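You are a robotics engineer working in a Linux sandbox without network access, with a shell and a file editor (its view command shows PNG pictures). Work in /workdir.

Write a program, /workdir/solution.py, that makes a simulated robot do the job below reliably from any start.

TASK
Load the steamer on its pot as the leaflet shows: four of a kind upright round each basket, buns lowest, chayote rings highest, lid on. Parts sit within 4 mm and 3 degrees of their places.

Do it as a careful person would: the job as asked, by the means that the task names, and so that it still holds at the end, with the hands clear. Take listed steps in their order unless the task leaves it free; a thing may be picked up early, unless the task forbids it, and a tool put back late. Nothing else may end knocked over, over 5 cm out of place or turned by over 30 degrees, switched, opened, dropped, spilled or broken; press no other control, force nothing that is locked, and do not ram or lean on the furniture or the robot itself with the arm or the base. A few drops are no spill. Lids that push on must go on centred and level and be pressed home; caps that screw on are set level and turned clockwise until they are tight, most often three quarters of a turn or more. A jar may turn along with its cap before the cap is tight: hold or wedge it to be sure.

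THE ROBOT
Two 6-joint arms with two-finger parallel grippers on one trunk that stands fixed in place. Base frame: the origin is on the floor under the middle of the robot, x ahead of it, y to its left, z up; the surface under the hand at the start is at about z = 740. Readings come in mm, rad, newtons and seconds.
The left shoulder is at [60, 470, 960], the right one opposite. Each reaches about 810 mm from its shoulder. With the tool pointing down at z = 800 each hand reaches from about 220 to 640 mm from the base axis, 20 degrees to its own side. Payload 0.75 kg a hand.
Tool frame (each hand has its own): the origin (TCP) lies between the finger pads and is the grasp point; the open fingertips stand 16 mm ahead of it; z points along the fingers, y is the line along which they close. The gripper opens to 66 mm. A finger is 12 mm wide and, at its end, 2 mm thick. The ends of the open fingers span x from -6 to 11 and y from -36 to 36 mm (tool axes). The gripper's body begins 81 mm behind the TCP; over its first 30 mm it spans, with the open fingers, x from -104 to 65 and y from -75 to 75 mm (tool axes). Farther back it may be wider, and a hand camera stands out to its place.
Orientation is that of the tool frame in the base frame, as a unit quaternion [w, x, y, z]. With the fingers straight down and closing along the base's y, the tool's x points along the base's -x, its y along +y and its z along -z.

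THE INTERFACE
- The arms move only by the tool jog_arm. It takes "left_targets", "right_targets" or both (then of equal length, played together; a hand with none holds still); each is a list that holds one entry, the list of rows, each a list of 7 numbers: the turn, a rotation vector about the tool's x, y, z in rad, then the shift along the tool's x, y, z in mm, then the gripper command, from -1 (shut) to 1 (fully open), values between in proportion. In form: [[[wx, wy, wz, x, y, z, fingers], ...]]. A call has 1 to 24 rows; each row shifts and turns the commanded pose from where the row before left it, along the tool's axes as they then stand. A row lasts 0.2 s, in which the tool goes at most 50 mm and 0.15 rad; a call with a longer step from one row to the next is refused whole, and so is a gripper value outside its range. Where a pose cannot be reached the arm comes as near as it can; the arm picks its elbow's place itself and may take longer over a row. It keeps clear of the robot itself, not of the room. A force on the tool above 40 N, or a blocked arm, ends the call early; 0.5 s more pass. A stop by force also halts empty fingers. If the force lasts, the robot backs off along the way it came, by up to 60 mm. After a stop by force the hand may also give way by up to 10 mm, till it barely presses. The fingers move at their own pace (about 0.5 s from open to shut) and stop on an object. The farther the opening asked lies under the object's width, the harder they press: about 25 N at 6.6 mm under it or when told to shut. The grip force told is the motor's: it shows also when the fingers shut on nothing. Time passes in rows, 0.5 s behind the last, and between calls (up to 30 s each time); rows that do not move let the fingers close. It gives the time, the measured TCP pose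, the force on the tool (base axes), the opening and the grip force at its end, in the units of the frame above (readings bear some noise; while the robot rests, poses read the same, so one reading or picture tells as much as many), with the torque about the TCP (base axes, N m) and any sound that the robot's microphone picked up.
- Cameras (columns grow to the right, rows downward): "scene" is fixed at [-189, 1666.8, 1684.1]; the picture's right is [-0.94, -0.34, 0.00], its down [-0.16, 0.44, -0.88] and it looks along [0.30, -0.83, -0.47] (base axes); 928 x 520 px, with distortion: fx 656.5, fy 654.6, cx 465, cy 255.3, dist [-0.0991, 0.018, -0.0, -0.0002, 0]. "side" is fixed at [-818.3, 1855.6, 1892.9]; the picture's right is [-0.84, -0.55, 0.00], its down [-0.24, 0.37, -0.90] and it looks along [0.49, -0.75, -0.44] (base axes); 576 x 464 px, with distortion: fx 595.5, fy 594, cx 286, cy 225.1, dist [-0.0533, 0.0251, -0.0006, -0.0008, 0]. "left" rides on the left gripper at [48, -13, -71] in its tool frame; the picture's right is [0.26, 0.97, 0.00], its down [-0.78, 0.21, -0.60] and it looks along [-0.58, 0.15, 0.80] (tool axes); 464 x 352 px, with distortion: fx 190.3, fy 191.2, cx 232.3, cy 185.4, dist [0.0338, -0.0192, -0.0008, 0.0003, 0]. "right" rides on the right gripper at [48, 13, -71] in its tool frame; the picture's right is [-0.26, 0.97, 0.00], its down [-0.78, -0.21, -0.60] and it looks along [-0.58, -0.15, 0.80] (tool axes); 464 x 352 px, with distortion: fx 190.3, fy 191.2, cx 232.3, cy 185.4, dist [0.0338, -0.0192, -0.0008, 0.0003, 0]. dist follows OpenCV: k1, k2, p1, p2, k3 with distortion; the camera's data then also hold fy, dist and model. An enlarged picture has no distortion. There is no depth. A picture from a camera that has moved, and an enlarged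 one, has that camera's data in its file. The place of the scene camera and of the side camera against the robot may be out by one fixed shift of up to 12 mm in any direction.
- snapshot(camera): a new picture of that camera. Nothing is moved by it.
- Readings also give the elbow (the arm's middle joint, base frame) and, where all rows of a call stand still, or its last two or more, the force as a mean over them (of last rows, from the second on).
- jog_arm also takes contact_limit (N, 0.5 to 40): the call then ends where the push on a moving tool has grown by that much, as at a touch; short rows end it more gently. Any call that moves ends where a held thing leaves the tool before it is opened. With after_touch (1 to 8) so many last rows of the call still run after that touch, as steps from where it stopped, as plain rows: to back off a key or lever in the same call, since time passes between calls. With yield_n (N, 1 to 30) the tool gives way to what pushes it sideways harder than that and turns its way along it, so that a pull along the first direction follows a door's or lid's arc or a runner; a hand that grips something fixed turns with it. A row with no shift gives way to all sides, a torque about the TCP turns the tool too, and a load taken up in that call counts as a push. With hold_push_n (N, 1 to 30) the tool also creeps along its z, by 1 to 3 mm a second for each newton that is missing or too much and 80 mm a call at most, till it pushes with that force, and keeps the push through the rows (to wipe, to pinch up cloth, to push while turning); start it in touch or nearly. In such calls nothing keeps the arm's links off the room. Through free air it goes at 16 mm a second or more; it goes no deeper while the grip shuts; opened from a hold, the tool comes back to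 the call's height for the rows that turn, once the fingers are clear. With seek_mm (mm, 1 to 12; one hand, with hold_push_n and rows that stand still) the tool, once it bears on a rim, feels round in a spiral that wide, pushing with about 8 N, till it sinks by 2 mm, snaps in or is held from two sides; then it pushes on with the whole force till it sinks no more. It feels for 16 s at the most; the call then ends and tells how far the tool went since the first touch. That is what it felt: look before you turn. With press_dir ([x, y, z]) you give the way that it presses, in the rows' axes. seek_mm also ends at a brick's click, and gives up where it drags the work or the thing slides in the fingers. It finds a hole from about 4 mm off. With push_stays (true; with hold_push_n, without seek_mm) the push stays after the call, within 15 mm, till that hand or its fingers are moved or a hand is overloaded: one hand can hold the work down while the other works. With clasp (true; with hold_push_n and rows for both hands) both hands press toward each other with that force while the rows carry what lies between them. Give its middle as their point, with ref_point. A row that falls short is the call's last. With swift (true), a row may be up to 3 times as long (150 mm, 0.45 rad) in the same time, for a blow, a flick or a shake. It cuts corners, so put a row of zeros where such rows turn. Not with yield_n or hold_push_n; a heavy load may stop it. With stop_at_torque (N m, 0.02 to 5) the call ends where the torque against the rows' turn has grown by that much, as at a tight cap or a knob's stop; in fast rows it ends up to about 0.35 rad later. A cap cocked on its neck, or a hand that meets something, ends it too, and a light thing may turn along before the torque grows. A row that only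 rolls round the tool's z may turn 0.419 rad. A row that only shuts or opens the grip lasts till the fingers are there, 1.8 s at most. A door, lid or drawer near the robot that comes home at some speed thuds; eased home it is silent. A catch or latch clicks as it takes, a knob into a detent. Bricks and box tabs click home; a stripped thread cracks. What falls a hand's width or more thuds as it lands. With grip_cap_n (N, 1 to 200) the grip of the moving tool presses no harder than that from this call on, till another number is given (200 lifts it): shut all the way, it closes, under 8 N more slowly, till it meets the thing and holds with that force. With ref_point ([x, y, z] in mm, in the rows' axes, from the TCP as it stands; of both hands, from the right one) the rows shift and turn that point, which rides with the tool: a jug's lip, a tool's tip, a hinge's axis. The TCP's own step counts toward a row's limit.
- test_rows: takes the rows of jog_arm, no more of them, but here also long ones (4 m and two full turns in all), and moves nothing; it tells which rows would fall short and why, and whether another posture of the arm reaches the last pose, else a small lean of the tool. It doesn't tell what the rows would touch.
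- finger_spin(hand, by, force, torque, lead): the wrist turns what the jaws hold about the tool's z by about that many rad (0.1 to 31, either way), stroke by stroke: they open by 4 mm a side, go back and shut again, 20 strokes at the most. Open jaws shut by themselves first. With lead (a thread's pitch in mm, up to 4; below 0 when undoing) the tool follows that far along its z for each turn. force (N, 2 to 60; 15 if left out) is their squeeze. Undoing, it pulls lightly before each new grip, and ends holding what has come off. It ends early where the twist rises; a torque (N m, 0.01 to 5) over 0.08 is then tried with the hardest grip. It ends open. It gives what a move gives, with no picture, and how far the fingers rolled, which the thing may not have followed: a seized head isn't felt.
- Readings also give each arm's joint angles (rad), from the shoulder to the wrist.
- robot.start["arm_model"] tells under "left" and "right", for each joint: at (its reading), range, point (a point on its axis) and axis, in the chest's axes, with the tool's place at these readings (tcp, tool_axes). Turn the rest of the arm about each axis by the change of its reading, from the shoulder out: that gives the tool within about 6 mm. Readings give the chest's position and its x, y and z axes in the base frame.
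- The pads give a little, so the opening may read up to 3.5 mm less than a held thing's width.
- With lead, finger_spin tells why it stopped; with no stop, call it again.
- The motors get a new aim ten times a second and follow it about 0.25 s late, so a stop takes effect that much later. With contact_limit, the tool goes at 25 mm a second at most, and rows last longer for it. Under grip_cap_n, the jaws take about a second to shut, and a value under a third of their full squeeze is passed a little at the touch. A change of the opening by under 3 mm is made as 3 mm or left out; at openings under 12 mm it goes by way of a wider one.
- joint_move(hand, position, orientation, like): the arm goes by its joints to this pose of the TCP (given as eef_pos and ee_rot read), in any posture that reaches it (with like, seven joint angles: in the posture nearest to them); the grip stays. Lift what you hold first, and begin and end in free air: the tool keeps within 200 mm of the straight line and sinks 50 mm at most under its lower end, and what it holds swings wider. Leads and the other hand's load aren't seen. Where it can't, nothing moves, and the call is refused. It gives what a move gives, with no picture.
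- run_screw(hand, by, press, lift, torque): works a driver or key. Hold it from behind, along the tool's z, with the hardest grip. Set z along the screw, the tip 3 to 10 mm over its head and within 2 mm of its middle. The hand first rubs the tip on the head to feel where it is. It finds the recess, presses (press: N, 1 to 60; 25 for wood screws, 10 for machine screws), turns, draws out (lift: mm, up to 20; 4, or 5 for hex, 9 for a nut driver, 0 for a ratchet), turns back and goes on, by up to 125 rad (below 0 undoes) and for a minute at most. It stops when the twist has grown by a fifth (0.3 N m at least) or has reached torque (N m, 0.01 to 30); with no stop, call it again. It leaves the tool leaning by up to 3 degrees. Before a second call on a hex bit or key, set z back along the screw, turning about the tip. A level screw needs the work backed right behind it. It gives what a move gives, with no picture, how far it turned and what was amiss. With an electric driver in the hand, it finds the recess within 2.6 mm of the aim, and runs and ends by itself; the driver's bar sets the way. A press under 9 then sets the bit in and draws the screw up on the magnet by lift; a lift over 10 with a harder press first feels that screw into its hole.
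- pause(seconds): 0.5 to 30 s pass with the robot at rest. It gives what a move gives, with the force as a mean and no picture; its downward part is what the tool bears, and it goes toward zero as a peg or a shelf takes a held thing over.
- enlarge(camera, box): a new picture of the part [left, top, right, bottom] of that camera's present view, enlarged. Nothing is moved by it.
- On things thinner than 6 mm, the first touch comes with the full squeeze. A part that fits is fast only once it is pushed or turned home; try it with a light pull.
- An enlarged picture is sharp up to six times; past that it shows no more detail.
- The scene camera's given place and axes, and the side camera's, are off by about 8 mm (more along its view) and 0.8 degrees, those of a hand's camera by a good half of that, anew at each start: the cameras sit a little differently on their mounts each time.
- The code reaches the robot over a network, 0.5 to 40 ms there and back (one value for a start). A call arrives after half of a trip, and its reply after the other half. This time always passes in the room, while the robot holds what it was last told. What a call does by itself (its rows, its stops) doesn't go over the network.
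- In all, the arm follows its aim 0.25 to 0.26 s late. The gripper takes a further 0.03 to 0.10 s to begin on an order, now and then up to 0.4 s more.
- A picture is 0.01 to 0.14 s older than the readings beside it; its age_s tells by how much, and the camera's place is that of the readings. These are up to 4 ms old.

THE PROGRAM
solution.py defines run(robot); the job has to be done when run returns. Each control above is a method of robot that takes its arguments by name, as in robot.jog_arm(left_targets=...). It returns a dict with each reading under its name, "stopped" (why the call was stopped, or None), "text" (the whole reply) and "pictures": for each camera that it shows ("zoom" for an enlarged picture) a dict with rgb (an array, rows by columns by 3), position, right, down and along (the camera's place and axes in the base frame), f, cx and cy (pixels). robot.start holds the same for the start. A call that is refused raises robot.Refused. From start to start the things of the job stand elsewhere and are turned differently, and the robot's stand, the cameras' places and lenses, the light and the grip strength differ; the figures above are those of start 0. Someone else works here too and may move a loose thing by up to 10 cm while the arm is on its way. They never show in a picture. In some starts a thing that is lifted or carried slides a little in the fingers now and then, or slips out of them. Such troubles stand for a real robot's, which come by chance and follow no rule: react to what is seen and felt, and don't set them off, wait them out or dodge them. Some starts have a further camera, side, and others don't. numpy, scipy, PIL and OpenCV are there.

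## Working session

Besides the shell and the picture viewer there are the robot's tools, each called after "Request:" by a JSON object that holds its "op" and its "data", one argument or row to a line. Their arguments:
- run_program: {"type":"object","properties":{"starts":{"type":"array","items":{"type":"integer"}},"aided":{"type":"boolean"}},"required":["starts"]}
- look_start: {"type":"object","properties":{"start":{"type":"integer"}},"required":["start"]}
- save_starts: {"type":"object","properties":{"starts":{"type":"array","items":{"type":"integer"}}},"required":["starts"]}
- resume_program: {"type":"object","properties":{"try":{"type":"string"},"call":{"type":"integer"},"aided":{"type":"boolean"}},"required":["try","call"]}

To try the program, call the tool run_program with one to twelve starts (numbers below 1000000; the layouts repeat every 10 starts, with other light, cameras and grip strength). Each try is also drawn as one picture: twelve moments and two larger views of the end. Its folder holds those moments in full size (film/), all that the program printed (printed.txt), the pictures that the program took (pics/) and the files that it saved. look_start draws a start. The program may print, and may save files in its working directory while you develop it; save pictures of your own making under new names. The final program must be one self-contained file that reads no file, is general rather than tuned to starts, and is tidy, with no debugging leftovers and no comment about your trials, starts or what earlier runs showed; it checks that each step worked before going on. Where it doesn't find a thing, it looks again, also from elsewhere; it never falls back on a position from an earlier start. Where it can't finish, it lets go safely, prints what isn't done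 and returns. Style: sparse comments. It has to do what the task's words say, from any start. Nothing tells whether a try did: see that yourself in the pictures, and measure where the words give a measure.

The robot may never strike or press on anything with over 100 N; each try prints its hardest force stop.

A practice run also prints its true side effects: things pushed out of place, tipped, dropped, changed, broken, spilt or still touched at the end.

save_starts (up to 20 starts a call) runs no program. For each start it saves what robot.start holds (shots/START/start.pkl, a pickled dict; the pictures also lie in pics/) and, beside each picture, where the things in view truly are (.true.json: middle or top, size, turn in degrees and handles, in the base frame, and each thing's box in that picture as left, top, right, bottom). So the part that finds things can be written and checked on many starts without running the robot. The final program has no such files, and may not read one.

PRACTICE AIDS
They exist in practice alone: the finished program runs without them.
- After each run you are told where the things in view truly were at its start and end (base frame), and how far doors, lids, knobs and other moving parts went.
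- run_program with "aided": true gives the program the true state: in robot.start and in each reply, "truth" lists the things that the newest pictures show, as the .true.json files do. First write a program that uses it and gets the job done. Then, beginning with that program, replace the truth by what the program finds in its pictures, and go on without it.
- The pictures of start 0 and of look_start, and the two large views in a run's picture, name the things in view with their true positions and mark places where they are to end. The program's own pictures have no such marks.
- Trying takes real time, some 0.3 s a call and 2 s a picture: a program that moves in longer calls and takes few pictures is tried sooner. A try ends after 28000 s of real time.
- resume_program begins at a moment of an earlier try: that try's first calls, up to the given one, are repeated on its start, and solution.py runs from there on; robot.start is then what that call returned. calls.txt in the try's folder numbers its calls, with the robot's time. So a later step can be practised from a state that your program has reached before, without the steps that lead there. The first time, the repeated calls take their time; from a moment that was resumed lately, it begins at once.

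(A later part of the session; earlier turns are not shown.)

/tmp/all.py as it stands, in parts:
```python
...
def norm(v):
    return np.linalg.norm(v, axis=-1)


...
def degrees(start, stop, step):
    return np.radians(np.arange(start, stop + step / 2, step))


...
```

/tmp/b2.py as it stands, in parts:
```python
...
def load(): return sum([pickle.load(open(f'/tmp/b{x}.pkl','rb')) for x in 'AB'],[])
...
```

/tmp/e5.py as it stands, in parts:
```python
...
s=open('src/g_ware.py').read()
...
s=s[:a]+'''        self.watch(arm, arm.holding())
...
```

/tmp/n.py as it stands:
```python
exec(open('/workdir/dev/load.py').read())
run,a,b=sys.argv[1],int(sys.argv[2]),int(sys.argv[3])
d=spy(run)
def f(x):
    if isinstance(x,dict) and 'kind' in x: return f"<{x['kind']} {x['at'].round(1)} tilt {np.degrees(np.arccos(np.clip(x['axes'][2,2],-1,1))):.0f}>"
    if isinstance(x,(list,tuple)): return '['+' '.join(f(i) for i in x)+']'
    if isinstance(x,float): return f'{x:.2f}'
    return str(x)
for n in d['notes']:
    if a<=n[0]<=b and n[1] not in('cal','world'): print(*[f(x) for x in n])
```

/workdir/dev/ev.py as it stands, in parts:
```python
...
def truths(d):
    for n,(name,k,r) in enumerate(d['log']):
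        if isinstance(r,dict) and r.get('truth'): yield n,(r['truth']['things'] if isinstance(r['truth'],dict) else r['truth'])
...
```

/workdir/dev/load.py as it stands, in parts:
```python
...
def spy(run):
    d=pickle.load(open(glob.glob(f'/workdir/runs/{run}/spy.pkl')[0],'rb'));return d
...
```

```bash
cd /workdir && python3 /tmp/n.py 030_start186 0 2000 | tail -60; cat runs/030_start186/printed.txt; ls runs/030_start186
```

```text
572 left <chayote [473.6 -74.9 923. ] tilt 0> False [-0.41  0.89 -0.31]
574 examine right <chayote [ 618.8 -231.8  762.4] tilt 0> <chayote [ 619.1 -230.1  763.6] tilt 0>
575 direct right <chayote [ 619.1 -230.1  763.6] tilt 0> 3 [False -0.52 5.00]
578 hover right <chayote [ 619.1 -230.1  763.6] tilt 0> <chayote [ 620.1 -231.3  763.8] tilt 0>
580 down [-0.14  0.41 -1.09]
581 shut chayote 33.10
588 hand <chayote [530.9 -26.8 975. ] tilt 1> <chayote [530.8 -27.  973.6] tilt 1> [-0.87 -0.02  1.1 ]
597 slot right 3 [ 0.52 -0.74 -1.78] [-0.52  0.74  2.58]
600 left <chayote [528.4 -26.5 923.2] tilt 0> False [-0.71  0.64  0.2 ]
602 examine right <chayote [ 322.5 -479.3  761.3] tilt 0> <chayote [ 321.6 -478.5  763. ] tilt 0>
603 direct right <chayote [ 321.6 -478.5  763. ] tilt 0> 2 [False -0.44 0.00]
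606 hover right <chayote [ 321.6 -478.5  763. ] tilt 0> <chayote [ 321.1 -478.7  763.2] tilt 0>
609 down [ 0.47 -0.09  0.62]
610 shut chayote 32.80
616 hand <chayote [525.5 -79.8 974.2] tilt 1> <chayote [526.3 -80.  973.7] tilt 1> [0.57 0.08 0.84]
621 slot right 2 [-0.71 -0.46 -1.54] [0.71 0.46 2.34]
624 left <chayote [527.3 -78.4 923.1] tilt 0> False [1.37 0.33 0.1 ]
627 examine right <chayote [ 613.8 -375.5  763.5] tilt 0> <chayote [ 614.4 -375.6  764.4] tilt 0>
628 direct right <chayote [ 614.4 -375.6  764.4] tilt 0> 0 [False -0.44 0.00]
630 hover right <chayote [ 614.4 -375.6  764.4] tilt 0> <chayote [ 614.8 -372.6  764.5] tilt 0>
633 down [0.64 1.13 1.24]
634 shut chayote 32.40
639 hand <chayote [476.5 -23.5 974.7] tilt 0> <chayote [476.9 -23.8 974. ] tilt 0> [-0.56  0.37  0.51]
644 slot right 0 [-0.18  0.21 -1.23] [ 0.18 -0.21  2.03]
647 left <chayote [478.5 -22.6 921.4] tilt 0> False [0.67 0.41 0.59]
650 check [1.36 1.50 2.45 1.80] <chayote [473.5 -75.3 922.8] tilt 0> <chayote [528.7 -26.  922.5] tilt 0> <chayote [527.5 -78.9 922.6] tilt 0> <chayote [477.2 -22.9 922.5] tilt 0>
652 plan lid 4.65 4.53 2.52 {'p': array([-1.33,  3.64, 21.82]), 'R': array([[-0.22,  0.94,  0.26],
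       [ 0.6 ,  0.34, -0.72],
       [-0.77,  0.  , -0.64]])}
657 hover left <lid [562.3 421.4 777.7] tilt 1> <lid [561.  421.4 776.7] tilt 1>
661 down [-0.1  -0.22 -0.37]
662 shut lid 20.50
667 watch <lid [ 491.7  -38.1 1019.6] tilt 2> <lid [ 492.2  -38.7 1018.7] tilt 3> <basket [500.6 -51.4 953.5] tilt 0>
669 watch <lid [502.1 -49.  994.1] tilt 2> <lid [502.4 -48.9 993.9] tilt 2> <basket [500.6 -51.4 953.5] tilt 0>
672 watch <lid [500.7 -50.4 991.5] tilt 3> <lid [500.7 -50.5 991.9] tilt 3> <basket [500.6 -51.4 953.5] tilt 0>
672 over [ 0.03 -0.9  16.47] [-0.35 -0.28 -0.16]
678 watch <lid [500.9 -49.8 980.4] tilt 3> <lid [501.2 -49.6 981.4] tilt 3> <basket [500.6 -51.4 953.5] tilt 0>
678 in [0.66 0.1  5.94] [-0.34 -0.57  0.1 ] 3.03
680 watch <lid [499.8 -50.1 991.7] tilt 2> <lid [499.3 -49.4 990.4] tilt 1> <basket [500.6 -51.4 953.5] tilt 0>
684 watch <lid [501.4 -50.3 989.3] tilt 2> <lid [501.8 -50.3 989.1] tilt 2> <basket [500.6 -51.4 953.5] tilt 0>
684 over [ 0.83 -0.05 13.67] [0.72 0.24 0.41]
689 watch <lid [500.9 -50.4 980.4] tilt 2> <lid [500.6 -50.8 980.7] tilt 2> <basket [500.6 -51.4 953.5] tilt 0>
689 in [-0.04 -0.76  5.26] [ 0.42 -0.51 -0.34] 2.32
692 watch <lid [500.6 -50.8 980.7] tilt 2> <lid [499.7 -52.5 974.8] tilt 0> <basket [500.6 -51.4 953.5] tilt 0>
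692 done lid [-1.54 -1.44 -0.63] 0.34 4.70
692 T 692 the lid does not sit right
697 plan lid 4.64 4.53 2.51 {'p': array([-1.33,  3.64, 21.82]), 'R': array([[-0.22,  0.94,  0.26],
       [ 0.6 ,  0.34, -0.72],
       [-0.77,  0.  , -0.64]])}
702 hover left <lid [499.5 -52.8 974.2] tilt 0> <lid [499.5 -52.3 975.1] tilt 1>
706 down [ 0.05  0.23 -1.14]
707 shut lid 20.50
712 watch <lid [ 492.2  -38.3 1018.4] tilt 2> <lid [ 493.5  -38.  1020.9] tilt 2> <basket [502.1 -51.7 953.5] tilt 0>
714 watch <lid [502.6 -49.1 992.6] tilt 2> <lid [502.4 -49.7 993.3] tilt 2> <basket [502.1 -51.7 953.5] tilt 0>
717 watch <lid [502.6 -49.5 989.7] tilt 2> <lid [502.8 -49.4 989.7] tilt 2> <basket [502.1 -51.7 953.5] tilt 0>
717 over [ 0.53  0.75 14.21] [ 0.14 -0.09  0.14]
722 watch <lid [501.8 -50.  978.9] tilt 3> <lid [501.8 -49.8 979. ] tilt 3> <basket [502.1 -51.7 953.5] tilt 0>
722 in [-0.26  0.06  3.57] [-0.56 -0.47  0.13] 3.19
725 watch <lid [501.8 -49.8 979. ] tilt 3> <lid [502.4 -50.5 974.8] tilt 0> <basket [502.1 -51.7 953.5] tilt 0>
725 done lid [-0.32  0.87 -0.67] 0.25 0.18
T 396 the fingers missed a dumpling
T 401 a dumpling has been moved
T 692 the lid does not sit right
The steamer is loaded.
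calls.txt
film
film.png
pics
printed.txt
solution.py
spy.pkl
```

```bash
cd /workdir && cat dev/ev.py; python3 dev/ev.py '030_*'; sed -n 680,730p runs/030_start186/calls.txt | cut -c1-200
```

```text
exec(open('/workdir/dev/show.py').read().split("if __name__")[0])
def truths(d):
    for n,(name,k,r) in enumerate(d['log']):
        if isinstance(r,dict) and r.get('truth'): yield n,(r['truth']['things'] if isinstance(r['truth'],dict) else r['truth'])
def final(d):
    st={};pot=None
    for n,tt in truths(d):
        pot=next((t for t in tt if 'pot' in t['name']),pot)
        if not pot: continue
        for t in tt:
            c=np.array(t['centre'],float);off=c-pot['centre']
            if 'pot' in t['name'] or norm(off[:2])>60: continue
            if 'basket' in t['name'] or 'lid' in t['name']:
                if min(abs(c[2]-z) for z in(830,878,926,970))<2: st['B%d'%round((c[2]-782)/48)]=(off[:2],wrap(t['yaw']-pot['yaw'],90))
            elif min(abs(c[2]-z) for z in(829,878,923))<2:
                S=37*heading(np.radians(pot['yaw'])+degrees(45,315,90))[:,:2];i=norm(S-off[:2]).argmin();st['F%d%d'%(round((c[2]-782)/48),i)]=(off[:2]-S[i],0)
    return st
if __name__=='__main__':
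  for run in sorted(sum([glob.glob('/workdir/runs/'+a) for a in sys.argv[1:]],[])):
    run=run.split('/')[-1];d=spy(run);st=final(d);bel={};off=np.zeros(2);lv=0;last={}
    for i,n in enumerate(d['notes']):
        last[n[1]]=n
        if n[1]=='done' and not (i+1<len(d['notes']) and d['notes'][i+1][1]=='T'):
            lv+=1;w=last['watch'];off=off+(w[3]['at']-w[4]['at'])[:2];bel['B%d'%lv]=(off,n[5])
    print(run,' | '.join('%s true %s %+.0f bel %s %+.1f'%(k,st[k][0].astype(int) if k in st else '?',st[k][1] if k in st else 0,bel[k][0].round(1),bel[k][1]) for k in bel))
    print('      food',*['%.1f'%norm(v[0]) for k,v in sorted(st.items()) if k[0]=='F'])
030_start177 B1 true [ 0 -1] -1 bel [-0.6 -0.2] +0.0 | B2 true [ 0 -1] +0 bel [-0.5 -0.2] +0.2 | B3 true [-1 -2] +0 bel [-1.6 -1.6] -0.0 | B4 true [-10  15] +0 bel [-1.2 -0.6] +0.1
      food 0.4 1.9 0.8 0.8 0.8 0.8 0.8 1.4 0.4 1.8 1.7 1.4
030_start178 B1 true [-1  0] -1 bel [-0.6  0.3] +0.0 | B2 true [-1  0] +0 bel [-0.4 -0. ] +0.6 | B3 true [-1 -1] +0 bel [-0.7 -1.1] +0.1 | B4 true ? +0 bel [-0.1 -1.1] +0.0
      food 0.6 1.3 1.5 1.7 0.6 1.9 2.6 0.9 0.9 0.6 1.5 1.8
030_start180 B1 true [-1  0] -1 bel [-1.2  0.4] -0.1 | B2 true [-2 -1] -1 bel [-1.5 -1.1] +0.2 | B3 true [-1  1] -1 bel [-1.1 -0.1] -0.1 | B4 true ? +0 bel [-0.7  1.7] -0.0
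      food 1.7 0.4 1.5 1.0 0.7 0.4 2.3 1.8 0.4 1.3 1.5 1.0
030_start181 B1 true [0 0] +1 bel [0.3 0.9] +0.2 | B2 true [ 0 -1] +1 bel [ 0.5 -0.2] +0.1 | B3 true [-1 -1] +1 bel [-0.6 -0.4] -0.1 | B4 true ? +0 bel [-1.1 -1.9] -0.3
      food 0.8 1.6 0.5 0.8 1.6 2.3 0.9 0.7 1.8 0.7 2.1 0.5
030_start182 B1 true [0 1] +0 bel [0.4 1.1] -0.1 | B2 true [1 1] +0 bel [0.9 1. ] +0.2 | B3 true [0 2] +0 bel [0.7 1.2] +0.1 | B4 true ? +0 bel [-0.4 -0.9] -0.2
      food 1.5 1.8 0.7 1.5 1.8 1.8 0.7 1.4 1.7 0.9 0.5 0.5
030_start184 B1 true [-1 -1] +0 bel [-0.5 -0.8] -0.0 | B2 true [-1 -2] +0 bel [-0.2 -2. ] +0.4 | B3 true [-2 -2] +0 bel [-1.  -2.3] +0.0 | B4 true [-13  13] +0 bel [-0.5 -0.4] -0.1
      food 2.0 1.0 0.3 0.7 2.0 1.0 0.3 0.7 1.0 1.6 1.1 0.7
030_start185 B1 true [-1 -2] +0 bel [-0.3 -0.8] +0.1 | B2 true [-1 -1] +0 bel [-1.4 -0.8] -0.3 | B3 true [-1 -1] +1 bel [-0.6 -1.1] +0.3 | B4 true ? +0 bel [-0.6 -0.4] -0.4
      food 0.9 0.9 2.2 1.8 1.2 1.7 2.1 1.1 0.9 0.3 1.2 1.1
030_start186 B1 true [-1  0] +1 bel [-0.9 -0.2] -0.1 | B2 true [-2  0] +1 bel [-1.1 -0.8] +0.1 | B3 true [ 0 -1] -2 bel [-1.8 -1.1] +0.2 | B4 true ? +0 bel [-1.6  0.2] +0.2
      food 0.6 3.6 1.3 0.6 0.9 2.5 1.3 2.0 4.6 7.6 4.3 2.3
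030_start187 B1 true [-1  0] +0 bel [-0.9  0.3] +0.1 | B2 true [-1  0] +0 bel [-0.6  0.1] +0.1 | B3 true [0 0] +0 bel [ 0.1 -0.5] +0.1 | B4 true ? +0 bel [0.2 1.3] -0.1
      food 1.8 0.8 0.8 2.8 0.4 0.8 0.8 0.8 1.7 0.8 0.8 1.0
030_start188 B1 true [ 0 -1] +0 bel [-0.1 -0.2] +0.1 | B2 true [-1  0] +0 bel [-0.6 -0.1] -0.1 | B3 true [0 0] +0 bel [-0.5 -0.4] -0.1 | B4 true ? +0 bel [ 1.1 -0.1] -0.1
      food 0.9 0.9 1.3 1.5 2.3 0.6 0.6 2.8 0.9 1.3 0.9 0.9
030_start189 B1 true [0 0] +0 bel [-0.3 -0.4] -0.0 | B2 true [0 0] +0 bel [ 0.5 -0.8] +0.3 | B3 true [1 1] +0 bel [ 0.9 -0.1] +0.3 | B4 true [-20  16] -8 bel [ 0.3 -1.3] -0.1
      food 1.6 1.6 0.3 1.2 1.2 1.6 1.6 0.3 1.3 1.6 3.0 1.7
030_start193 B1 true [0 0] +0 bel [-0.3 -0. ] -0.3 | B2 true [ 0 -1] +1 bel [-0.6 -1.1] +0.9 | B3 true [ 1 -2] +0 bel [-0.3 -2. ] +0.0 | B4 true [-10  13] +1 bel [ 0.4 -1. ] -0.2
      food 0.2 1.2 0.2 1.3 0.8 0.2 1.6 1.0 2.0 2.7 1.6 2.4
680 1205.2 s enlarge
681 1206.4 s jog_arm
682 1207.3 s jog_arm
683 1208.3 s jog_arm
684 1208.3 s enlarge
685 1209.6 s jog_arm
686 1210.6 s jog_arm
687 1211.5 s jog_arm
688 1212.4 s jog_arm
689 1212.5 s enlarge
690 1213.6 s jog_arm
691 1215.5 s jog_arm
692 1215.6 s enlarge
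693 1219.4 s jog_arm
694 1220.1 s joint_move
695 1223.5 s jog_arm
696 1226.8 s jog_arm
697 1226.9 s enlarge
698 1231.3 s jog_arm
699 1235.4 s jog_arm
700 1239.0 s jog_arm
701 1243.0 s jog_arm
702 1243.0 s snapshot
703 1245.1 s jog_arm
704 1246.1 s jog_arm
705 1247.0 s jog_arm
706 1247.9 s jog_arm
707 1248.9 s jog_arm
708 1250.4 s jog_arm
709 1253.2 s jog_arm
710 1253.2 s enlarge
711 1256.5 s jog_arm
712 1256.5 s enlarge
713 1258.8 s jog_arm
714 1258.9 s enlarge
715 1260.0 s jog_arm
716 1260.9 s jog_arm
717 1260.9 s enlarge
718 1262.0 s jog_arm
719 1263.0 s jog_arm
720 1263.9 s jog_arm
721 1264.8 s jog_arm
722 1264.9 s enlarge
723 1266.0 s jog_arm
724 1267.9 s jog_arm
725 1267.9 s enlarge
726 1269.0 s joint_move
727 1272.9 s jog_arm
728 1276.5 s jog_arm
```

```bash
cd /workdir && cat > /tmp/u1.py <<'EOF'
exec(open('/workdir/dev/ev.py').read().split("if __name__")[0])
d=spy(sys.argv[1]);a,b=int(sys.argv[2]),int(sys.argv[3])
for n,tt in truths(d):
    if a<=n<=b:
        print(n,d['log'][n][0],d['log'][n][1].get('camera',''),' '.join('%s(%s %s)'%(t['name'].split()[-1][:4],','.join(str(int(x)) for x in t['centre']),t.get('yaw')) for t in tt if t['centre'][2]>770 and 'leaf' not in t['name'] and 400<t['centre'][0]<620 and abs(t['centre'][1]+40)<120))
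EOF
python3 /tmp/u1.py 030_start186 540 730
```

```text
Traceback (most recent call last):
  File "/tmp/u1.py", line 1, in <module>
    exec(open('/workdir/dev/ev.py').read().split("if __name__")[0])
    ~~~~^^^^^^^^^^^^^^^^^^^^^^^^^^^^^^^^^^^^^^^^^^^^^^^^^^^^^^^^^^^
  File "<string>", line 1
    exec(open('/workdir/dev/show.py').read().split("
                                                   ^
SyntaxError: unterminated string literal (detected at line 1)
```

```bash
cd /workdir && cat > /tmp/u1.py <<'EOF'
exec(open('/workdir/dev/load.py').read())
def truths(d):
    for n,(name,k,r) in enumerate(d['log']):
        if isinstance(r,dict) and r.get('truth'): yield n,(r['truth']['things'] if isinstance(r['truth'],dict) else r['truth'])
d=spy(sys.argv[1]);a,b=int(sys.argv[2]),int(sys.argv[3]);last=None
pot=[t for n,tt in truths(d) for t in tt if 'pot' in t['name']][-1]['centre']
for n,tt in truths(d):
    if a<=n<=b:
        s=' '.join('%s(%s %s)'%(t['name'].split()[-1][:4],','.join(str(int(x)) for x in t['centre']),t.get('yaw')) for t in tt if t['centre'][2]>770 and 'leaf' not in t['name'] and norm((np.array(t['centre'])-pot)[:2])<70)
        if s!=last: print(n,d['log'][n][0],d['log'][n][1].get('camera',''),s)
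        last=s
EOF
python3 /tmp/u1.py 030_start186 540 730
```

```text
540 jog_arm  pot(506,-37,775 -93.0) bask(505,-37,830 88.0) bun(479,-62,829 -73.0) bun(531,-64,829 -14.0) bun(480,-10,829 -79.0) bun(533,-10,829 -120.0) bask(505,-37,878 -92.0) dump(477,-63,878 57.0) dump(531,-65,878 106.0) dump(531,-12,878 -85.0) dump(481,-10,878 109.0) bask(505,-37,935 -92.0)
541 jog_arm  pot(506,-37,775 -93.0) bask(505,-37,830 88.0) bun(479,-62,829 -73.0) bun(531,-64,829 -14.0) bun(480,-10,829 -79.0) bun(533,-10,829 -120.0) bask(505,-37,878 -92.0) dump(477,-63,878 57.0) dump(531,-65,878 106.0) dump(531,-12,878 -85.0) dump(481,-10,878 109.0) bask(505,-37,934 -92.0)
542 jog_arm  pot(506,-37,775 -93.0) bask(505,-37,830 88.0) bun(479,-62,829 -73.0) bun(531,-64,829 -14.0) bun(480,-10,829 -79.0) bun(533,-10,829 -120.0) bask(505,-37,878 -92.0) dump(477,-63,878 57.0) dump(531,-65,878 106.0) dump(531,-12,878 -85.0) dump(481,-10,878 109.0) bask(505,-38,928 -92.0)
544 jog_arm  pot(506,-37,775 -93.0) bask(505,-37,830 88.0) bun(479,-62,829 -73.0) bun(531,-64,829 -14.0) bun(480,-10,829 -79.0) bun(533,-10,829 -120.0) bask(505,-37,878 -92.0) dump(477,-63,878 57.0) dump(531,-65,878 106.0) dump(531,-12,878 -85.0) dump(481,-10,878 109.0) bask(504,-38,926 -92.0)
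563 jog_arm  pot(506,-37,775 -93.0) bask(505,-37,830 88.0) bun(479,-62,829 -73.0) bun(531,-64,829 -14.0) bun(480,-10,829 -79.0) bun(533,-10,829 -120.0) bask(505,-37,878 -92.0) dump(477,-63,878 57.0) dump(531,-65,878 106.0) dump(531,-12,878 -85.0) dump(481,-10,878 109.0) bask(504,-38,926 -92.0) ring(478,-61,975 -34.0)
565 jog_arm  pot(506,-37,775 -93.0) bask(505,-37,830 88.0) bun(479,-62,829 -73.0) bun(531,-64,829 -14.0) bun(480,-10,829 -79.0) bun(533,-10,829 -120.0) bask(505,-37,878 -92.0) dump(477,-63,878 57.0) dump(531,-65,878 106.0) dump(531,-12,878 -85.0) dump(481,-10,878 109.0) bask(504,-38,926 -92.0) ring(479,-61,934 -34.0)
566 jog_arm  pot(506,-37,775 -93.0) bask(505,-37,830 88.0) bun(479,-62,829 -73.0) bun(531,-64,829 -14.0) bun(480,-10,829 -79.0) bun(533,-10,829 -120.0) bask(505,-37,878 -92.0) dump(477,-63,878 57.0) dump(531,-65,878 106.0) dump(531,-12,878 -85.0) dump(481,-10,878 109.0) bask(504,-38,926 -92.0) ring(478,-62,924 -34.0)
567 jog_arm  pot(506,-37,775 -93.0) bask(505,-37,830 88.0) bun(479,-62,829 -73.0) bun(531,-64,829 -14.0) bun(480,-10,829 -79.0) bun(533,-10,829 -120.0) bask(505,-37,878 -92.0) dump(477,-63,878 57.0) dump(531,-65,878 106.0) dump(531,-12,878 -85.0) dump(481,-10,878 109.0) bask(504,-38,926 -92.0) ring(478,-63,925 -34.0)
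568 jog_arm  pot(506,-37,775 -93.0) bask(505,-37,830 88.0) bun(479,-62,829 -73.0) bun(531,-64,829 -14.0) bun(480,-10,829 -79.0) bun(533,-10,829 -120.0) bask(505,-37,878 -92.0) dump(477,-63,878 57.0) dump(531,-65,878 106.0) dump(531,-12,878 -85.0) dump(481,-10,878 109.0) bask(504,-38,926 -92.0) ring(478,-62,925 -34.0)
569 jog_arm  pot(506,-37,775 -93.0) bask(505,-37,830 88.0) bun(479,-62,829 -73.0) bun(531,-64,829 -14.0) bun(480,-10,829 -79.0) bun(533,-10,829 -120.0) bask(505,-37,878 -92.0) dump(477,-63,878 57.0) dump(531,-65,878 106.0) dump(531,-12,878 -85.0) dump(481,-10,878 109.0) bask(504,-38,926 -92.0) ring(477,-61,923 -34.0)
585 jog_arm  pot(506,-37,775 -93.0) bask(505,-37,830 88.0) bun(479,-62,829 -73.0) bun(531,-64,829 -14.0) bun(480,-10,829 -79.0) bun(533,-10,829 -120.0) bask(505,-37,878 -92.0) dump(477,-63,878 57.0) dump(531,-65,878 106.0) dump(531,-12,878 -85.0) dump(481,-10,878 109.0) bask(504,-38,926 -92.0) ring(477,-61,923 -34.0) ring(555,-67,1009 -37.0)
586 jog_arm  pot(506,-37,775 -93.0) bask(505,-37,830 88.0) bun(479,-62,829 -73.0) bun(531,-64,829 -14.0) bun(480,-10,829 -79.0) bun(533,-10,829 -120.0) bask(505,-37,878 -92.0) dump(477,-63,878 57.0) dump(531,-65,878 106.0) dump(531,-12,878 -85.0) dump(481,-10,878 109.0) bask(504,-38,926 -92.0) ring(477,-61,923 -34.0) ring(534,-12,974 -100.0)
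587 snapshot right pot(506,-37,775 -93.0) bask(505,-37,830 88.0) bun(479,-62,829 -73.0) bun(531,-64,829 -14.0) bun(480,-10,829 -79.0) bun(533,-10,829 -120.0) bask(505,-37,878 -92.0) dump(477,-63,878 57.0) dump(531,-65,878 106.0) dump(531,-12,878 -85.0) dump(481,-10,878 109.0) bask(504,-38,926 -92.0) ring(477,-61,923 -34.0) ring(533,-12,973 -100.0)
588 jog_arm  pot(506,-37,775 -93.0) bask(505,-37,830 88.0) bun(479,-62,829 -73.0) bun(531,-64,829 -14.0) bun(480,-10,829 -79.0) bun(533,-10,829 -120.0) bask(505,-37,878 -92.0) dump(477,-63,878 57.0) dump(531,-65,878 106.0) dump(531,-12,878 -85.0) dump(481,-10,878 109.0) bask(504,-38,926 -92.0) ring(477,-61,923 -34.0) ring(531,-13,925 -100.0)
589 jog_arm  pot(506,-37,775 -93.0) bask(505,-37,830 88.0) bun(479,-62,829 -73.0) bun(531,-64,829 -14.0) bun(480,-10,829 -79.0) bun(533,-10,829 -120.0) bask(505,-37,878 -92.0) dump(477,-63,878 57.0) dump(531,-65,878 106.0) dump(531,-12,878 -85.0) dump(481,-10,878 109.0) bask(504,-38,926 -92.0) ring(477,-61,923 -34.0) ring(531,-12,925 -100.0)
591 jog_arm  pot(506,-37,775 -93.0) bask(505,-37,830 88.0) bun(479,-62,829 -73.0) bun(531,-64,829 -14.0) bun(480,-10,829 -79.0) bun(533,-10,829 -120.0) bask(505,-37,878 -92.0) dump(477,-63,878 57.0) dump(531,-65,878 106.0) dump(531,-12,878 -85.0) dump(481,-10,878 109.0) bask(504,-38,926 -92.0) ring(477,-61,923 -34.0) ring(532,-12,924 -100.0)
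592 jog_arm  pot(506,-37,775 -93.0) bask(505,-37,830 88.0) bun(479,-62,829 -73.0) bun(531,-64,829 -14.0) bun(480,-10,829 -79.0) bun(533,-10,829 -120.0) bask(505,-37,878 -92.0) dump(477,-63,878 57.0) dump(531,-65,878 106.0) dump(531,-12,878 -85.0) dump(481,-10,878 109.0) bask(504,-38,926 -92.0) ring(477,-61,923 -34.0) ring(533,-11,923 -100.0)
593 jog_arm  pot(506,-37,775 -93.0) bask(505,-37,830 88.0) bun(479,-62,829 -73.0) bun(531,-64,829 -14.0) bun(480,-10,829 -79.0) bun(533,-10,829 -120.0) bask(505,-37,878 -92.0) dump(477,-63,878 57.0) dump(531,-65,878 106.0) dump(531,-12,878 -85.0) dump(481,-10,878 109.0) bask(504,-38,926 -92.0) ring(477,-61,923 -34.0) ring(532,-13,923 -101.0)
594 jog_arm  pot(506,-37,775 -93.0) bask(505,-37,830 88.0) bun(479,-62,829 -73.0) bun(531,-64,829 -14.0) bun(480,-10,829 -79.0) bun(533,-10,829 -120.0) bask(505,-37,878 -92.0) dump(477,-63,878 57.0) dump(531,-65,878 106.0) dump(531,-12,878 -85.0) dump(481,-10,878 109.0) bask(504,-38,926 -92.0) ring(477,-61,923 -34.0) ring(531,-13,923 -101.0)
595 jog_arm  pot(506,-37,775 -93.0) bask(505,-37,830 88.0) bun(479,-62,829 -73.0) bun(531,-64,829 -14.0) bun(480,-10,829 -79.0) bun(533,-10,829 -120.0) bask(505,-37,878 -92.0) dump(477,-63,878 57.0) dump(531,-65,878 106.0) dump(531,-12,878 -85.0) dump(481,-10,878 109.0) bask(504,-38,926 -92.0) ring(477,-61,923 -34.0) ring(530,-13,925 -101.0)
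596 jog_arm  pot(506,-37,775 -93.0) bask(505,-37,830 88.0) bun(479,-62,829 -73.0) bun(531,-64,829 -14.0) bun(480,-10,829 -79.0) bun(533,-10,829 -120.0) bask(505,-37,878 -92.0) dump(477,-63,878 57.0) dump(531,-65,878 106.0) dump(531,-12,878 -85.0) dump(481,-10,878 109.0) bask(504,-38,926 -92.0) ring(477,-61,923 -34.0) ring(531,-11,928 -101.0)
597 jog_arm  pot(506,-37,775 -93.0) bask(505,-37,830 88.0) bun(479,-62,829 -73.0) bun(531,-64,829 -14.0) bun(480,-10,829 -79.0) bun(533,-10,829 -120.0) bask(505,-37,878 -92.0) dump(477,-63,878 57.0) dump(531,-65,878 106.0) dump(531,-12,878 -85.0) dump(481,-10,878 109.0) bask(504,-38,926 -92.0) ring(477,-61,923 -34.0) ring(531,-11,923 -101.0)
614 jog_arm  pot(506,-37,775 -93.0) bask(505,-37,830 88.0) bun(479,-62,829 -73.0) bun(531,-64,829 -14.0) bun(480,-10,829 -79.0) bun(533,-10,829 -120.0) bask(505,-37,878 -92.0) dump(477,-63,878 57.0) dump(531,-65,878 106.0) dump(531,-12,878 -85.0) dump(481,-10,878 109.0) bask(504,-38,926 -92.0) ring(531,-65,974 -164.0) ring(477,-61,923 -34.0) ring(531,-11,923 -101.0)
616 jog_arm  pot(506,-37,775 -93.0) bask(505,-37,830 88.0) bun(479,-62,829 -73.0) bun(531,-64,829 -14.0) bun(480,-10,829 -79.0) bun(533,-10,829 -120.0) bask(505,-37,878 -92.0) dump(477,-63,878 57.0) dump(531,-65,878 106.0) dump(531,-12,878 -85.0) dump(481,-10,878 109.0) bask(504,-38,926 -92.0) ring(531,-63,929 -163.0) ring(477,-61,923 -34.0) ring(531,-11,923 -101.0)
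617 jog_arm  pot(506,-37,775 -93.0) bask(505,-37,830 88.0) bun(479,-62,829 -73.0) bun(531,-64,829 -14.0) bun(480,-10,829 -79.0) bun(533,-10,829 -120.0) bask(505,-37,878 -92.0) dump(477,-63,878 57.0) dump(531,-65,878 106.0) dump(531,-12,878 -85.0) dump(481,-10,878 109.0) bask(504,-38,926 -92.0) ring(530,-66,925 -164.0) ring(477,-61,923 -34.0) ring(531,-11,923 -101.0)
618 jog_arm  pot(506,-37,775 -93.0) bask(505,-37,830 88.0) bun(479,-62,829 -73.0) bun(531,-64,829 -14.0) bun(480,-10,829 -79.0) bun(533,-10,829 -120.0) bask(505,-37,878 -92.0) dump(477,-63,878 57.0) dump(531,-65,878 106.0) dump(531,-12,878 -85.0) dump(481,-10,878 109.0) bask(504,-38,926 -92.0) ring(531,-63,925 -163.0) ring(477,-61,923 -34.0) ring(531,-11,923 -101.0)
620 jog_arm  pot(506,-37,775 -93.0) bask(505,-37,830 88.0) bun(479,-62,829 -73.0) bun(531,-64,829 -14.0) bun(480,-10,829 -79.0) bun(533,-10,829 -120.0) bask(505,-37,878 -92.0) dump(477,-63,878 57.0) dump(531,-65,878 106.0) dump(531,-12,878 -85.0) dump(481,-10,878 109.0) bask(504,-38,926 -92.0) ring(531,-64,925 -163.0) ring(477,-61,923 -34.0) ring(531,-11,923 -101.0)
621 jog_arm  pot(506,-37,775 -93.0) bask(505,-37,830 88.0) bun(479,-62,829 -73.0) bun(531,-64,829 -14.0) bun(480,-10,829 -79.0) bun(533,-10,829 -120.0) bask(505,-37,878 -92.0) dump(477,-63,878 57.0) dump(531,-65,878 106.0) dump(531,-12,878 -85.0) dump(481,-10,878 109.0) bask(504,-38,926 -92.0) ring(531,-64,923 -163.0) ring(477,-61,923 -34.0) ring(531,-11,923 -101.0)
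637 jog_arm  pot(506,-37,775 -93.0) bask(505,-37,830 88.0) bun(479,-62,829 -73.0) bun(531,-64,829 -14.0) bun(480,-10,829 -79.0) bun(533,-10,829 -120.0) bask(505,-37,878 -92.0) dump(477,-63,878 57.0) dump(531,-65,878 106.0) dump(531,-12,878 -85.0) dump(481,-10,878 109.0) bask(504,-38,926 -92.0) ring(479,-10,972 -131.0) ring(531,-64,923 -163.0) ring(477,-61,923 -34.0) ring(531,-11,923 -101.0)
639 jog_arm  pot(506,-37,775 -93.0) bask(505,-37,830 88.0) bun(479,-62,829 -73.0) bun(531,-64,829 -14.0) bun(480,-10,829 -79.0) bun(533,-10,829 -120.0) bask(505,-37,878 -92.0) dump(477,-63,878 57.0) dump(531,-65,878 106.0) dump(531,-12,878 -85.0) dump(481,-10,878 109.0) bask(504,-38,926 -92.0) ring(481,-10,927 -131.0) ring(531,-64,923 -163.0) ring(477,-61,923 -34.0) ring(531,-11,923 -101.0)
640 jog_arm  pot(506,-37,775 -93.0) bask(505,-37,830 88.0) bun(479,-62,829 -73.0) bun(531,-64,829 -14.0) bun(480,-10,829 -79.0) bun(533,-10,829 -120.0) bask(505,-37,878 -92.0) dump(477,-63,878 57.0) dump(531,-65,878 106.0) dump(531,-12,878 -85.0) dump(481,-10,878 109.0) bask(504,-38,926 -92.0) ring(480,-9,923 -131.0) ring(531,-64,923 -163.0) ring(477,-61,923 -34.0) ring(531,-11,923 -101.0)
642 jog_arm  pot(506,-37,775 -93.0) bask(505,-37,830 88.0) bun(479,-62,829 -73.0) bun(531,-64,829 -14.0) bun(480,-10,829 -79.0) bun(533,-10,829 -120.0) bask(505,-37,878 -92.0) dump(477,-63,878 57.0) dump(531,-65,878 106.0) dump(531,-12,878 -85.0) dump(481,-10,878 109.0) bask(504,-38,926 -92.0) ring(478,-12,925 -130.0) ring(531,-64,923 -163.0) ring(477,-61,923 -34.0) ring(531,-11,923 -101.0)
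643 jog_arm  pot(506,-37,775 -93.0) bask(505,-37,830 88.0) bun(479,-62,829 -73.0) bun(531,-64,829 -14.0) bun(480,-10,829 -79.0) bun(533,-10,829 -120.0) bask(505,-37,878 -92.0) dump(477,-63,878 57.0) dump(531,-65,878 106.0) dump(531,-12,878 -85.0) dump(481,-10,878 109.0) bask(504,-38,926 -92.0) ring(480,-10,925 -130.0) ring(531,-64,923 -163.0) ring(477,-61,923 -34.0) ring(531,-11,923 -101.0)
644 jog_arm  pot(506,-37,775 -93.0) bask(505,-37,830 88.0) bun(479,-62,829 -73.0) bun(531,-64,829 -14.0) bun(480,-10,829 -79.0) bun(533,-10,829 -120.0) bask(505,-37,878 -92.0) dump(477,-63,878 57.0) dump(531,-65,878 106.0) dump(531,-12,878 -85.0) dump(481,-10,878 109.0) bask(504,-38,926 -92.0) ring(480,-10,923 -130.0) ring(531,-64,923 -163.0) ring(477,-61,923 -34.0) ring(531,-11,923 -101.0)
678 jog_arm  pot(506,-37,775 -93.0) bask(505,-37,830 88.0) bun(479,-62,829 -73.0) bun(531,-64,829 -14.0) bun(480,-10,829 -79.0) bun(533,-10,829 -120.0) bask(505,-37,878 -92.0) dump(477,-63,878 57.0) dump(531,-65,878 106.0) dump(531,-12,878 -85.0) dump(481,-10,878 109.0) bask(504,-37,926 -92.0) ring(480,-10,923 -130.0) ring(531,-64,923 -163.0) ring(477,-61,923 -34.0) ring(531,-11,923 -101.0)
689 jog_arm  pot(506,-37,775 -93.0) bask(505,-37,830 88.0) bun(479,-62,829 -73.0) bun(531,-64,829 -14.0) bun(480,-10,829 -79.0) bun(533,-10,829 -120.0) bask(505,-37,878 -92.0) dump(477,-63,878 57.0) dump(531,-65,878 106.0) dump(531,-12,878 -85.0) dump(481,-10,878 109.0) bask(504,-37,926 -92.0) ring(480,-9,923 -130.0) ring(531,-63,923 -164.0) ring(478,-61,923 -35.0) ring(531,-11,923 -102.0)
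706 jog_arm  pot(506,-37,775 -93.0) bask(505,-37,830 88.0) bun(479,-62,829 -73.0) bun(531,-64,829 -14.0) bun(480,-10,829 -78.0) bun(532,-9,829 -120.0) bask(504,-37,878 -92.0) dump(477,-63,878 57.0) dump(530,-65,878 106.0) dump(531,-12,878 -84.0) dump(480,-9,878 109.0) bask(506,-38,926 -95.0) ring(477,-9,923 -125.0) ring(530,-60,923 -160.0) ring(477,-60,923 -34.0) ring(528,-7,923 -98.0)
```

```bash
cd /workdir && cat > /tmp/u2.py <<'EOF'
exec(open('/workdir/dev/load.py').read())
import re
rows=[]
for f in sorted(glob.glob('/workdir/runs/0[23]*/printed.txt')):
    t=open(f).read();name=f.split('/')[-2]
    hits=re.findall(r'T (\d+) the (\w+) does not sit right',t)
    if hits: print(name,hits)
n=0
for f in sorted(glob.glob('/workdir/runs/0[23]*/spy.pkl')):
    name=f.split('/')[-2]
    if int(name[:3])<24: continue
    d=pickle.load(open(f,'rb'));last={}
    for x in d['notes']:
        last[x[1]]=x
        if x[1]=='done' and x[2]=='lid':
            g=last['plan'][-1]
            print(name,x[0],'lean %.0f'%np.degrees(np.arccos(-g['R'][2,2])),'in',last['in'][2].round(1),last['in'][3].round(1),'tilt %.1f'%last['in'][4],'done',x[3].round(1),'spin %.1f'%x[5])
EOF
python3 /tmp/u2.py
```

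```text
020_start1 [('119', 'basket')]
020_start2 [('322', 'basket')]
021_start103 [('541', 'basket')]
025_start151 [('236', 'lid')]
029_start173 [('567', 'basket')]
030_start186 [('692', 'lid')]
030_start193 [('809', 'lid')]
024_start125 883 lean 40 in [0.5 0.3 3.4] [-0.4 -0.4 -0. ] tilt 2.0 done [ 1.  -0.1 -1.4] spin -0.4
024_start131 723 lean 40 in [0.1 0.6 4.2] [ 0.  -0.3  0.1] tilt 2.4 done [ 0.4  0.1 -0.9] spin -0.2
024_start132 717 lean 30 in [-1.7 -0.8  3.7] [-0.5  0.1  0. ] tilt 2.1 done [-1.7 -1.4 -0.5] spin 0.4
024_start133 769 lean 40 in [ 0.  -1.   3.4] [-0.7 -0.3  0.2] tilt 1.7 done [ 0.7 -1.   0.6] spin 0.0
024_start134 706 lean 20 in [0.3 0.7 4.9] [-0.2 -0.1 -0. ] tilt 2.7 done [ 0.3  1.1 -0.7] spin -0.2
024_start135 869 lean 40 in [-0.9  0.   5.1] [-0.2  0.2  0. ] tilt 2.5 done [-0.5 -0.4 -0.6] spin 0.2
024_start136 602 lean 50 in [-0.1  0.8  2.2] [0.5 0.2 0.2] tilt 2.0 done [-0.   1.1 -1. ] spin 0.0
024_start139 594 lean 45 in [0.3 0.  3.8] [-0.6 -0.3  0.1] tilt 1.8 done [ 0.7 -0.3 -0.8] spin -0.0
024_start140 730 lean 15 in [ 0.9 -0.9  4. ] [-0.1  0.3  0.1] tilt 2.6 done [ 0.9 -0.4 -0.5] spin 0.0
024_start141 750 lean 40 in [ 0.2 -0.3  4.4] [-0.2 -0.2  0.2] tilt 2.2 done [ 0.7 -1.  -0.7] spin -0.0
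025_start150 283 lean 15 in [-0.3  0.1  2.8] [0.3 0.7 0. ] tilt 2.3 done [-0.3 -0.  -0.7] spin -0.1
025_start151 236 lean 35 in [-0.6 -0.1  4.2] [-0.3 -0.1 -0.4] tilt 2.2 done [-1.1 -2.1 -0.7] spin 1.1
025_start152 458 lean 30 in [0.1 0.7 4.2] [0.1 0.  0.2] tilt 2.6 done [ 0.4 -0.2 -1.3] spin 0.4
026_start146 572 lean 50 in [-0.6 -0.6  4.4] [-0.2 -0.6 -0.4] tilt 3.0 done [-0.7  0.  -1.2] spin -0.6
026_start149 600 lean 45 in [-0.1  0.5  3.3] [0.2 0.1 0.2] tilt 2.8 done [ 0.3 -0.2 -0.7] spin -0.0
026_start160 782 lean 20 in [-1.3 -0.8  5.2] [-0.3  0.7  0.1] tilt 2.9 done [-1.4 -0.7 -0.6] spin 0.1
026_start161 720 lean 40 in [0.3 0.6 3.4] [ 0.3 -0.3  0.1] tilt 2.7 done [ 0.9 -0.3 -0.9] spin 0.0
026_start162 734 lean 30 in [-0.5  0.4  4.3] [-0.   0.1  0.1] tilt 2.6 done [ 0.5  0.3 -1.1] spin -0.3
026_start163 692 lean 40 in [-0.1  0.5  3.5] [-0.3 -0.2 -0. ] tilt 2.1 done [-0.2 -0.4  0.3] spin -0.1
026_start164 690 lean 20 in [-0.8  1.3  5. ] [0.4 0.6 0. ] tilt 2.2 done [-0.5  1.3 -0.8] spin 0.1
026_start165 826 lean 40 in [-0.5  0.1  4.3] [-0.2 -0.3  0.3] tilt 2.2 done [-0.4 -1.  -1.3] spin 0.2
026_start166 621 lean 50 in [1.7 0.5 4.9] [-0.4 -0.7  0.1] tilt 3.1 done [ 1.2  0.7 -0.7] spin -0.1
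026_start167 751 lean 15 in [-0.   0.6  3.4] [ 0.1  0.2 -0.2] tilt 2.5 done [ 0.3  1.5 -0.9] spin -0.3
026_start168 779 lean 40 in [-0.4  0.4  2.4] [-0.2 -0.3 -0.3] tilt 2.2 done [-0.5 -1.4 -0.7] spin -0.6
026_start169 575 lean 45 in [-1.2 -0.9  3.5] [-0.1 -0.2 -0.2] tilt 2.4 done [-0.7 -1.7 -1. ] spin -0.3
029_start170 696 lean 15 in [0.3 0.1 2.8] [-0.2  0.4 -0.1] tilt 2.7 done [ 0.6  1.1 -0.8] spin -0.1
029_start171 735 lean 40 in [-0.3 -0.2  3.8] [ 0.1 -0.   0. ] tilt 2.6 done [ 0.1 -0.9 -1. ] spin -0.1
029_start172 798 lean 30 in [0.7 0.3 4.3] [ 0.2 -0.4  0.3] tilt 2.5 done [-0.9  0.6 -0.2] spin 0.7
029_start173 876 lean 40 in [ 0.4 -1.2  4.5] [-0.9 -0.2  0.1] tilt 1.7 done [ 0.8 -0.9  0.5] spin 0.0
029_start174 672 lean 20 in [-0.6  1.3  2.6] [-0.   0.3  0.1] tilt 2.6 done [-1.1  1.5 -0.6] spin -0.1
029_start175 776 lean 40 in [0.3 0.2 3.5] [-0.1 -0.1 -0. ] tilt 2.4 done [ 0.5 -0.6 -0.8] spin -0.1
029_start176 641 lean 50 in [ 1.9 -0.3  5. ] [-0.2 -1.1 -0.1] tilt 3.2 done [ 1.6  0.3 -0.9] spin -0.4
029_start179 607 lean 45 in [-0.4  0.9  4.1] [0.1 0.2 0.2] tilt 2.7 done [ 0.4 -0.  -0.8] spin -0.2
029_start183 740 lean 40 in [0.2 1.3 3.9] [ 0.3 -0.4  0.2] tilt 2.6 done [ 0.2 -0.1 -0.1] spin -0.0
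029_start203 768 lean 40 in [0.4 0.7 4.8] [ 0.1 -1.1 -0.1] tilt 2.2 done [ 0.8  0.5 -0.6] spin -0.1
030_start177 746 lean 15 in [-0.2  0.2  4.2] [ 0.1 -0.1  0.1] tilt 2.4 done [-0.1  0.5 -0.9] spin 0.1
030_start178 839 lean 40 in [-0.1  0.4  3.3] [-0.2 -0.3 -0. ] tilt 2.3 done [ 0.2 -0.6 -0.8] spin 0.0
030_start180 789 lean 20 in [-0.4  1.1  1.5] [1.1 0.3 0.1] tilt 1.5 done [-0.3  1.7 -0.6] spin -0.0
030_start181 814 lean 40 in [-1.6 -1.4  1.5] [-0.9  0.1 -0.2] tilt 1.9 done [-1.1 -1.9 -0.7] spin -0.3
030_start182 786 lean 30 in [-1.1 -1.1  5.2] [-0.  -0.1 -0.1] tilt 2.5 done [-0.7 -1.5 -0.8] spin -0.2
030_start184 732 lean 20 in [-0.3  0.   4.1] [-0.1  0.3  0. ] tilt 2.6 done [ 0.2  1.3 -1. ] spin -0.1
030_start185 786 lean 40 in [-0.8  0.9  2.9] [ 0.1  0.1 -0.1] tilt 2.6 done [-0.3  0.1 -1.1] spin -0.4
030_start186 692 lean 50 in [-0.  -0.8  5.3] [ 0.4 -0.5 -0.3] tilt 2.3 done [-1.5 -1.4 -0.6] spin 4.7
030_start186 725 lean 50 in [-0.3  0.1  3.6] [-0.6 -0.5  0.1] tilt 3.2 done [-0.3  0.9 -0.7] spin 0.2
030_start187 757 lean 15 in [-0.6  0.2  4.6] [-0.2  0.1 -0.1] tilt 2.7 done [ 0.2  1.3 -1.1] spin -0.1
030_start188 856 lean 40 in [0.5 0.  5. ] [ 0.1 -0.2  0. ] tilt 2.6 done [ 1.1 -0.1 -1.3] spin -0.1
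030_start189 623 lean 45 in [-0.7 -0.2  4.8] [ 0.  -0.2 -0.1] tilt 2.4 done [ 0.2 -1.3 -0.4] spin -0.1
030_start193 809 lean 40 in [-0.1 -1.   4.5] [ 0.  -0.6 -0.4] tilt 2.3 done [ 0.3 -1.9 -0.6] spin -0.5
030_start193 842 lean 40 in [0.1 0.8 2.8] [0.1 0.2 0. ] tilt 2.7 done [ 0.6  0.3 -0.9] spin -0.2
```

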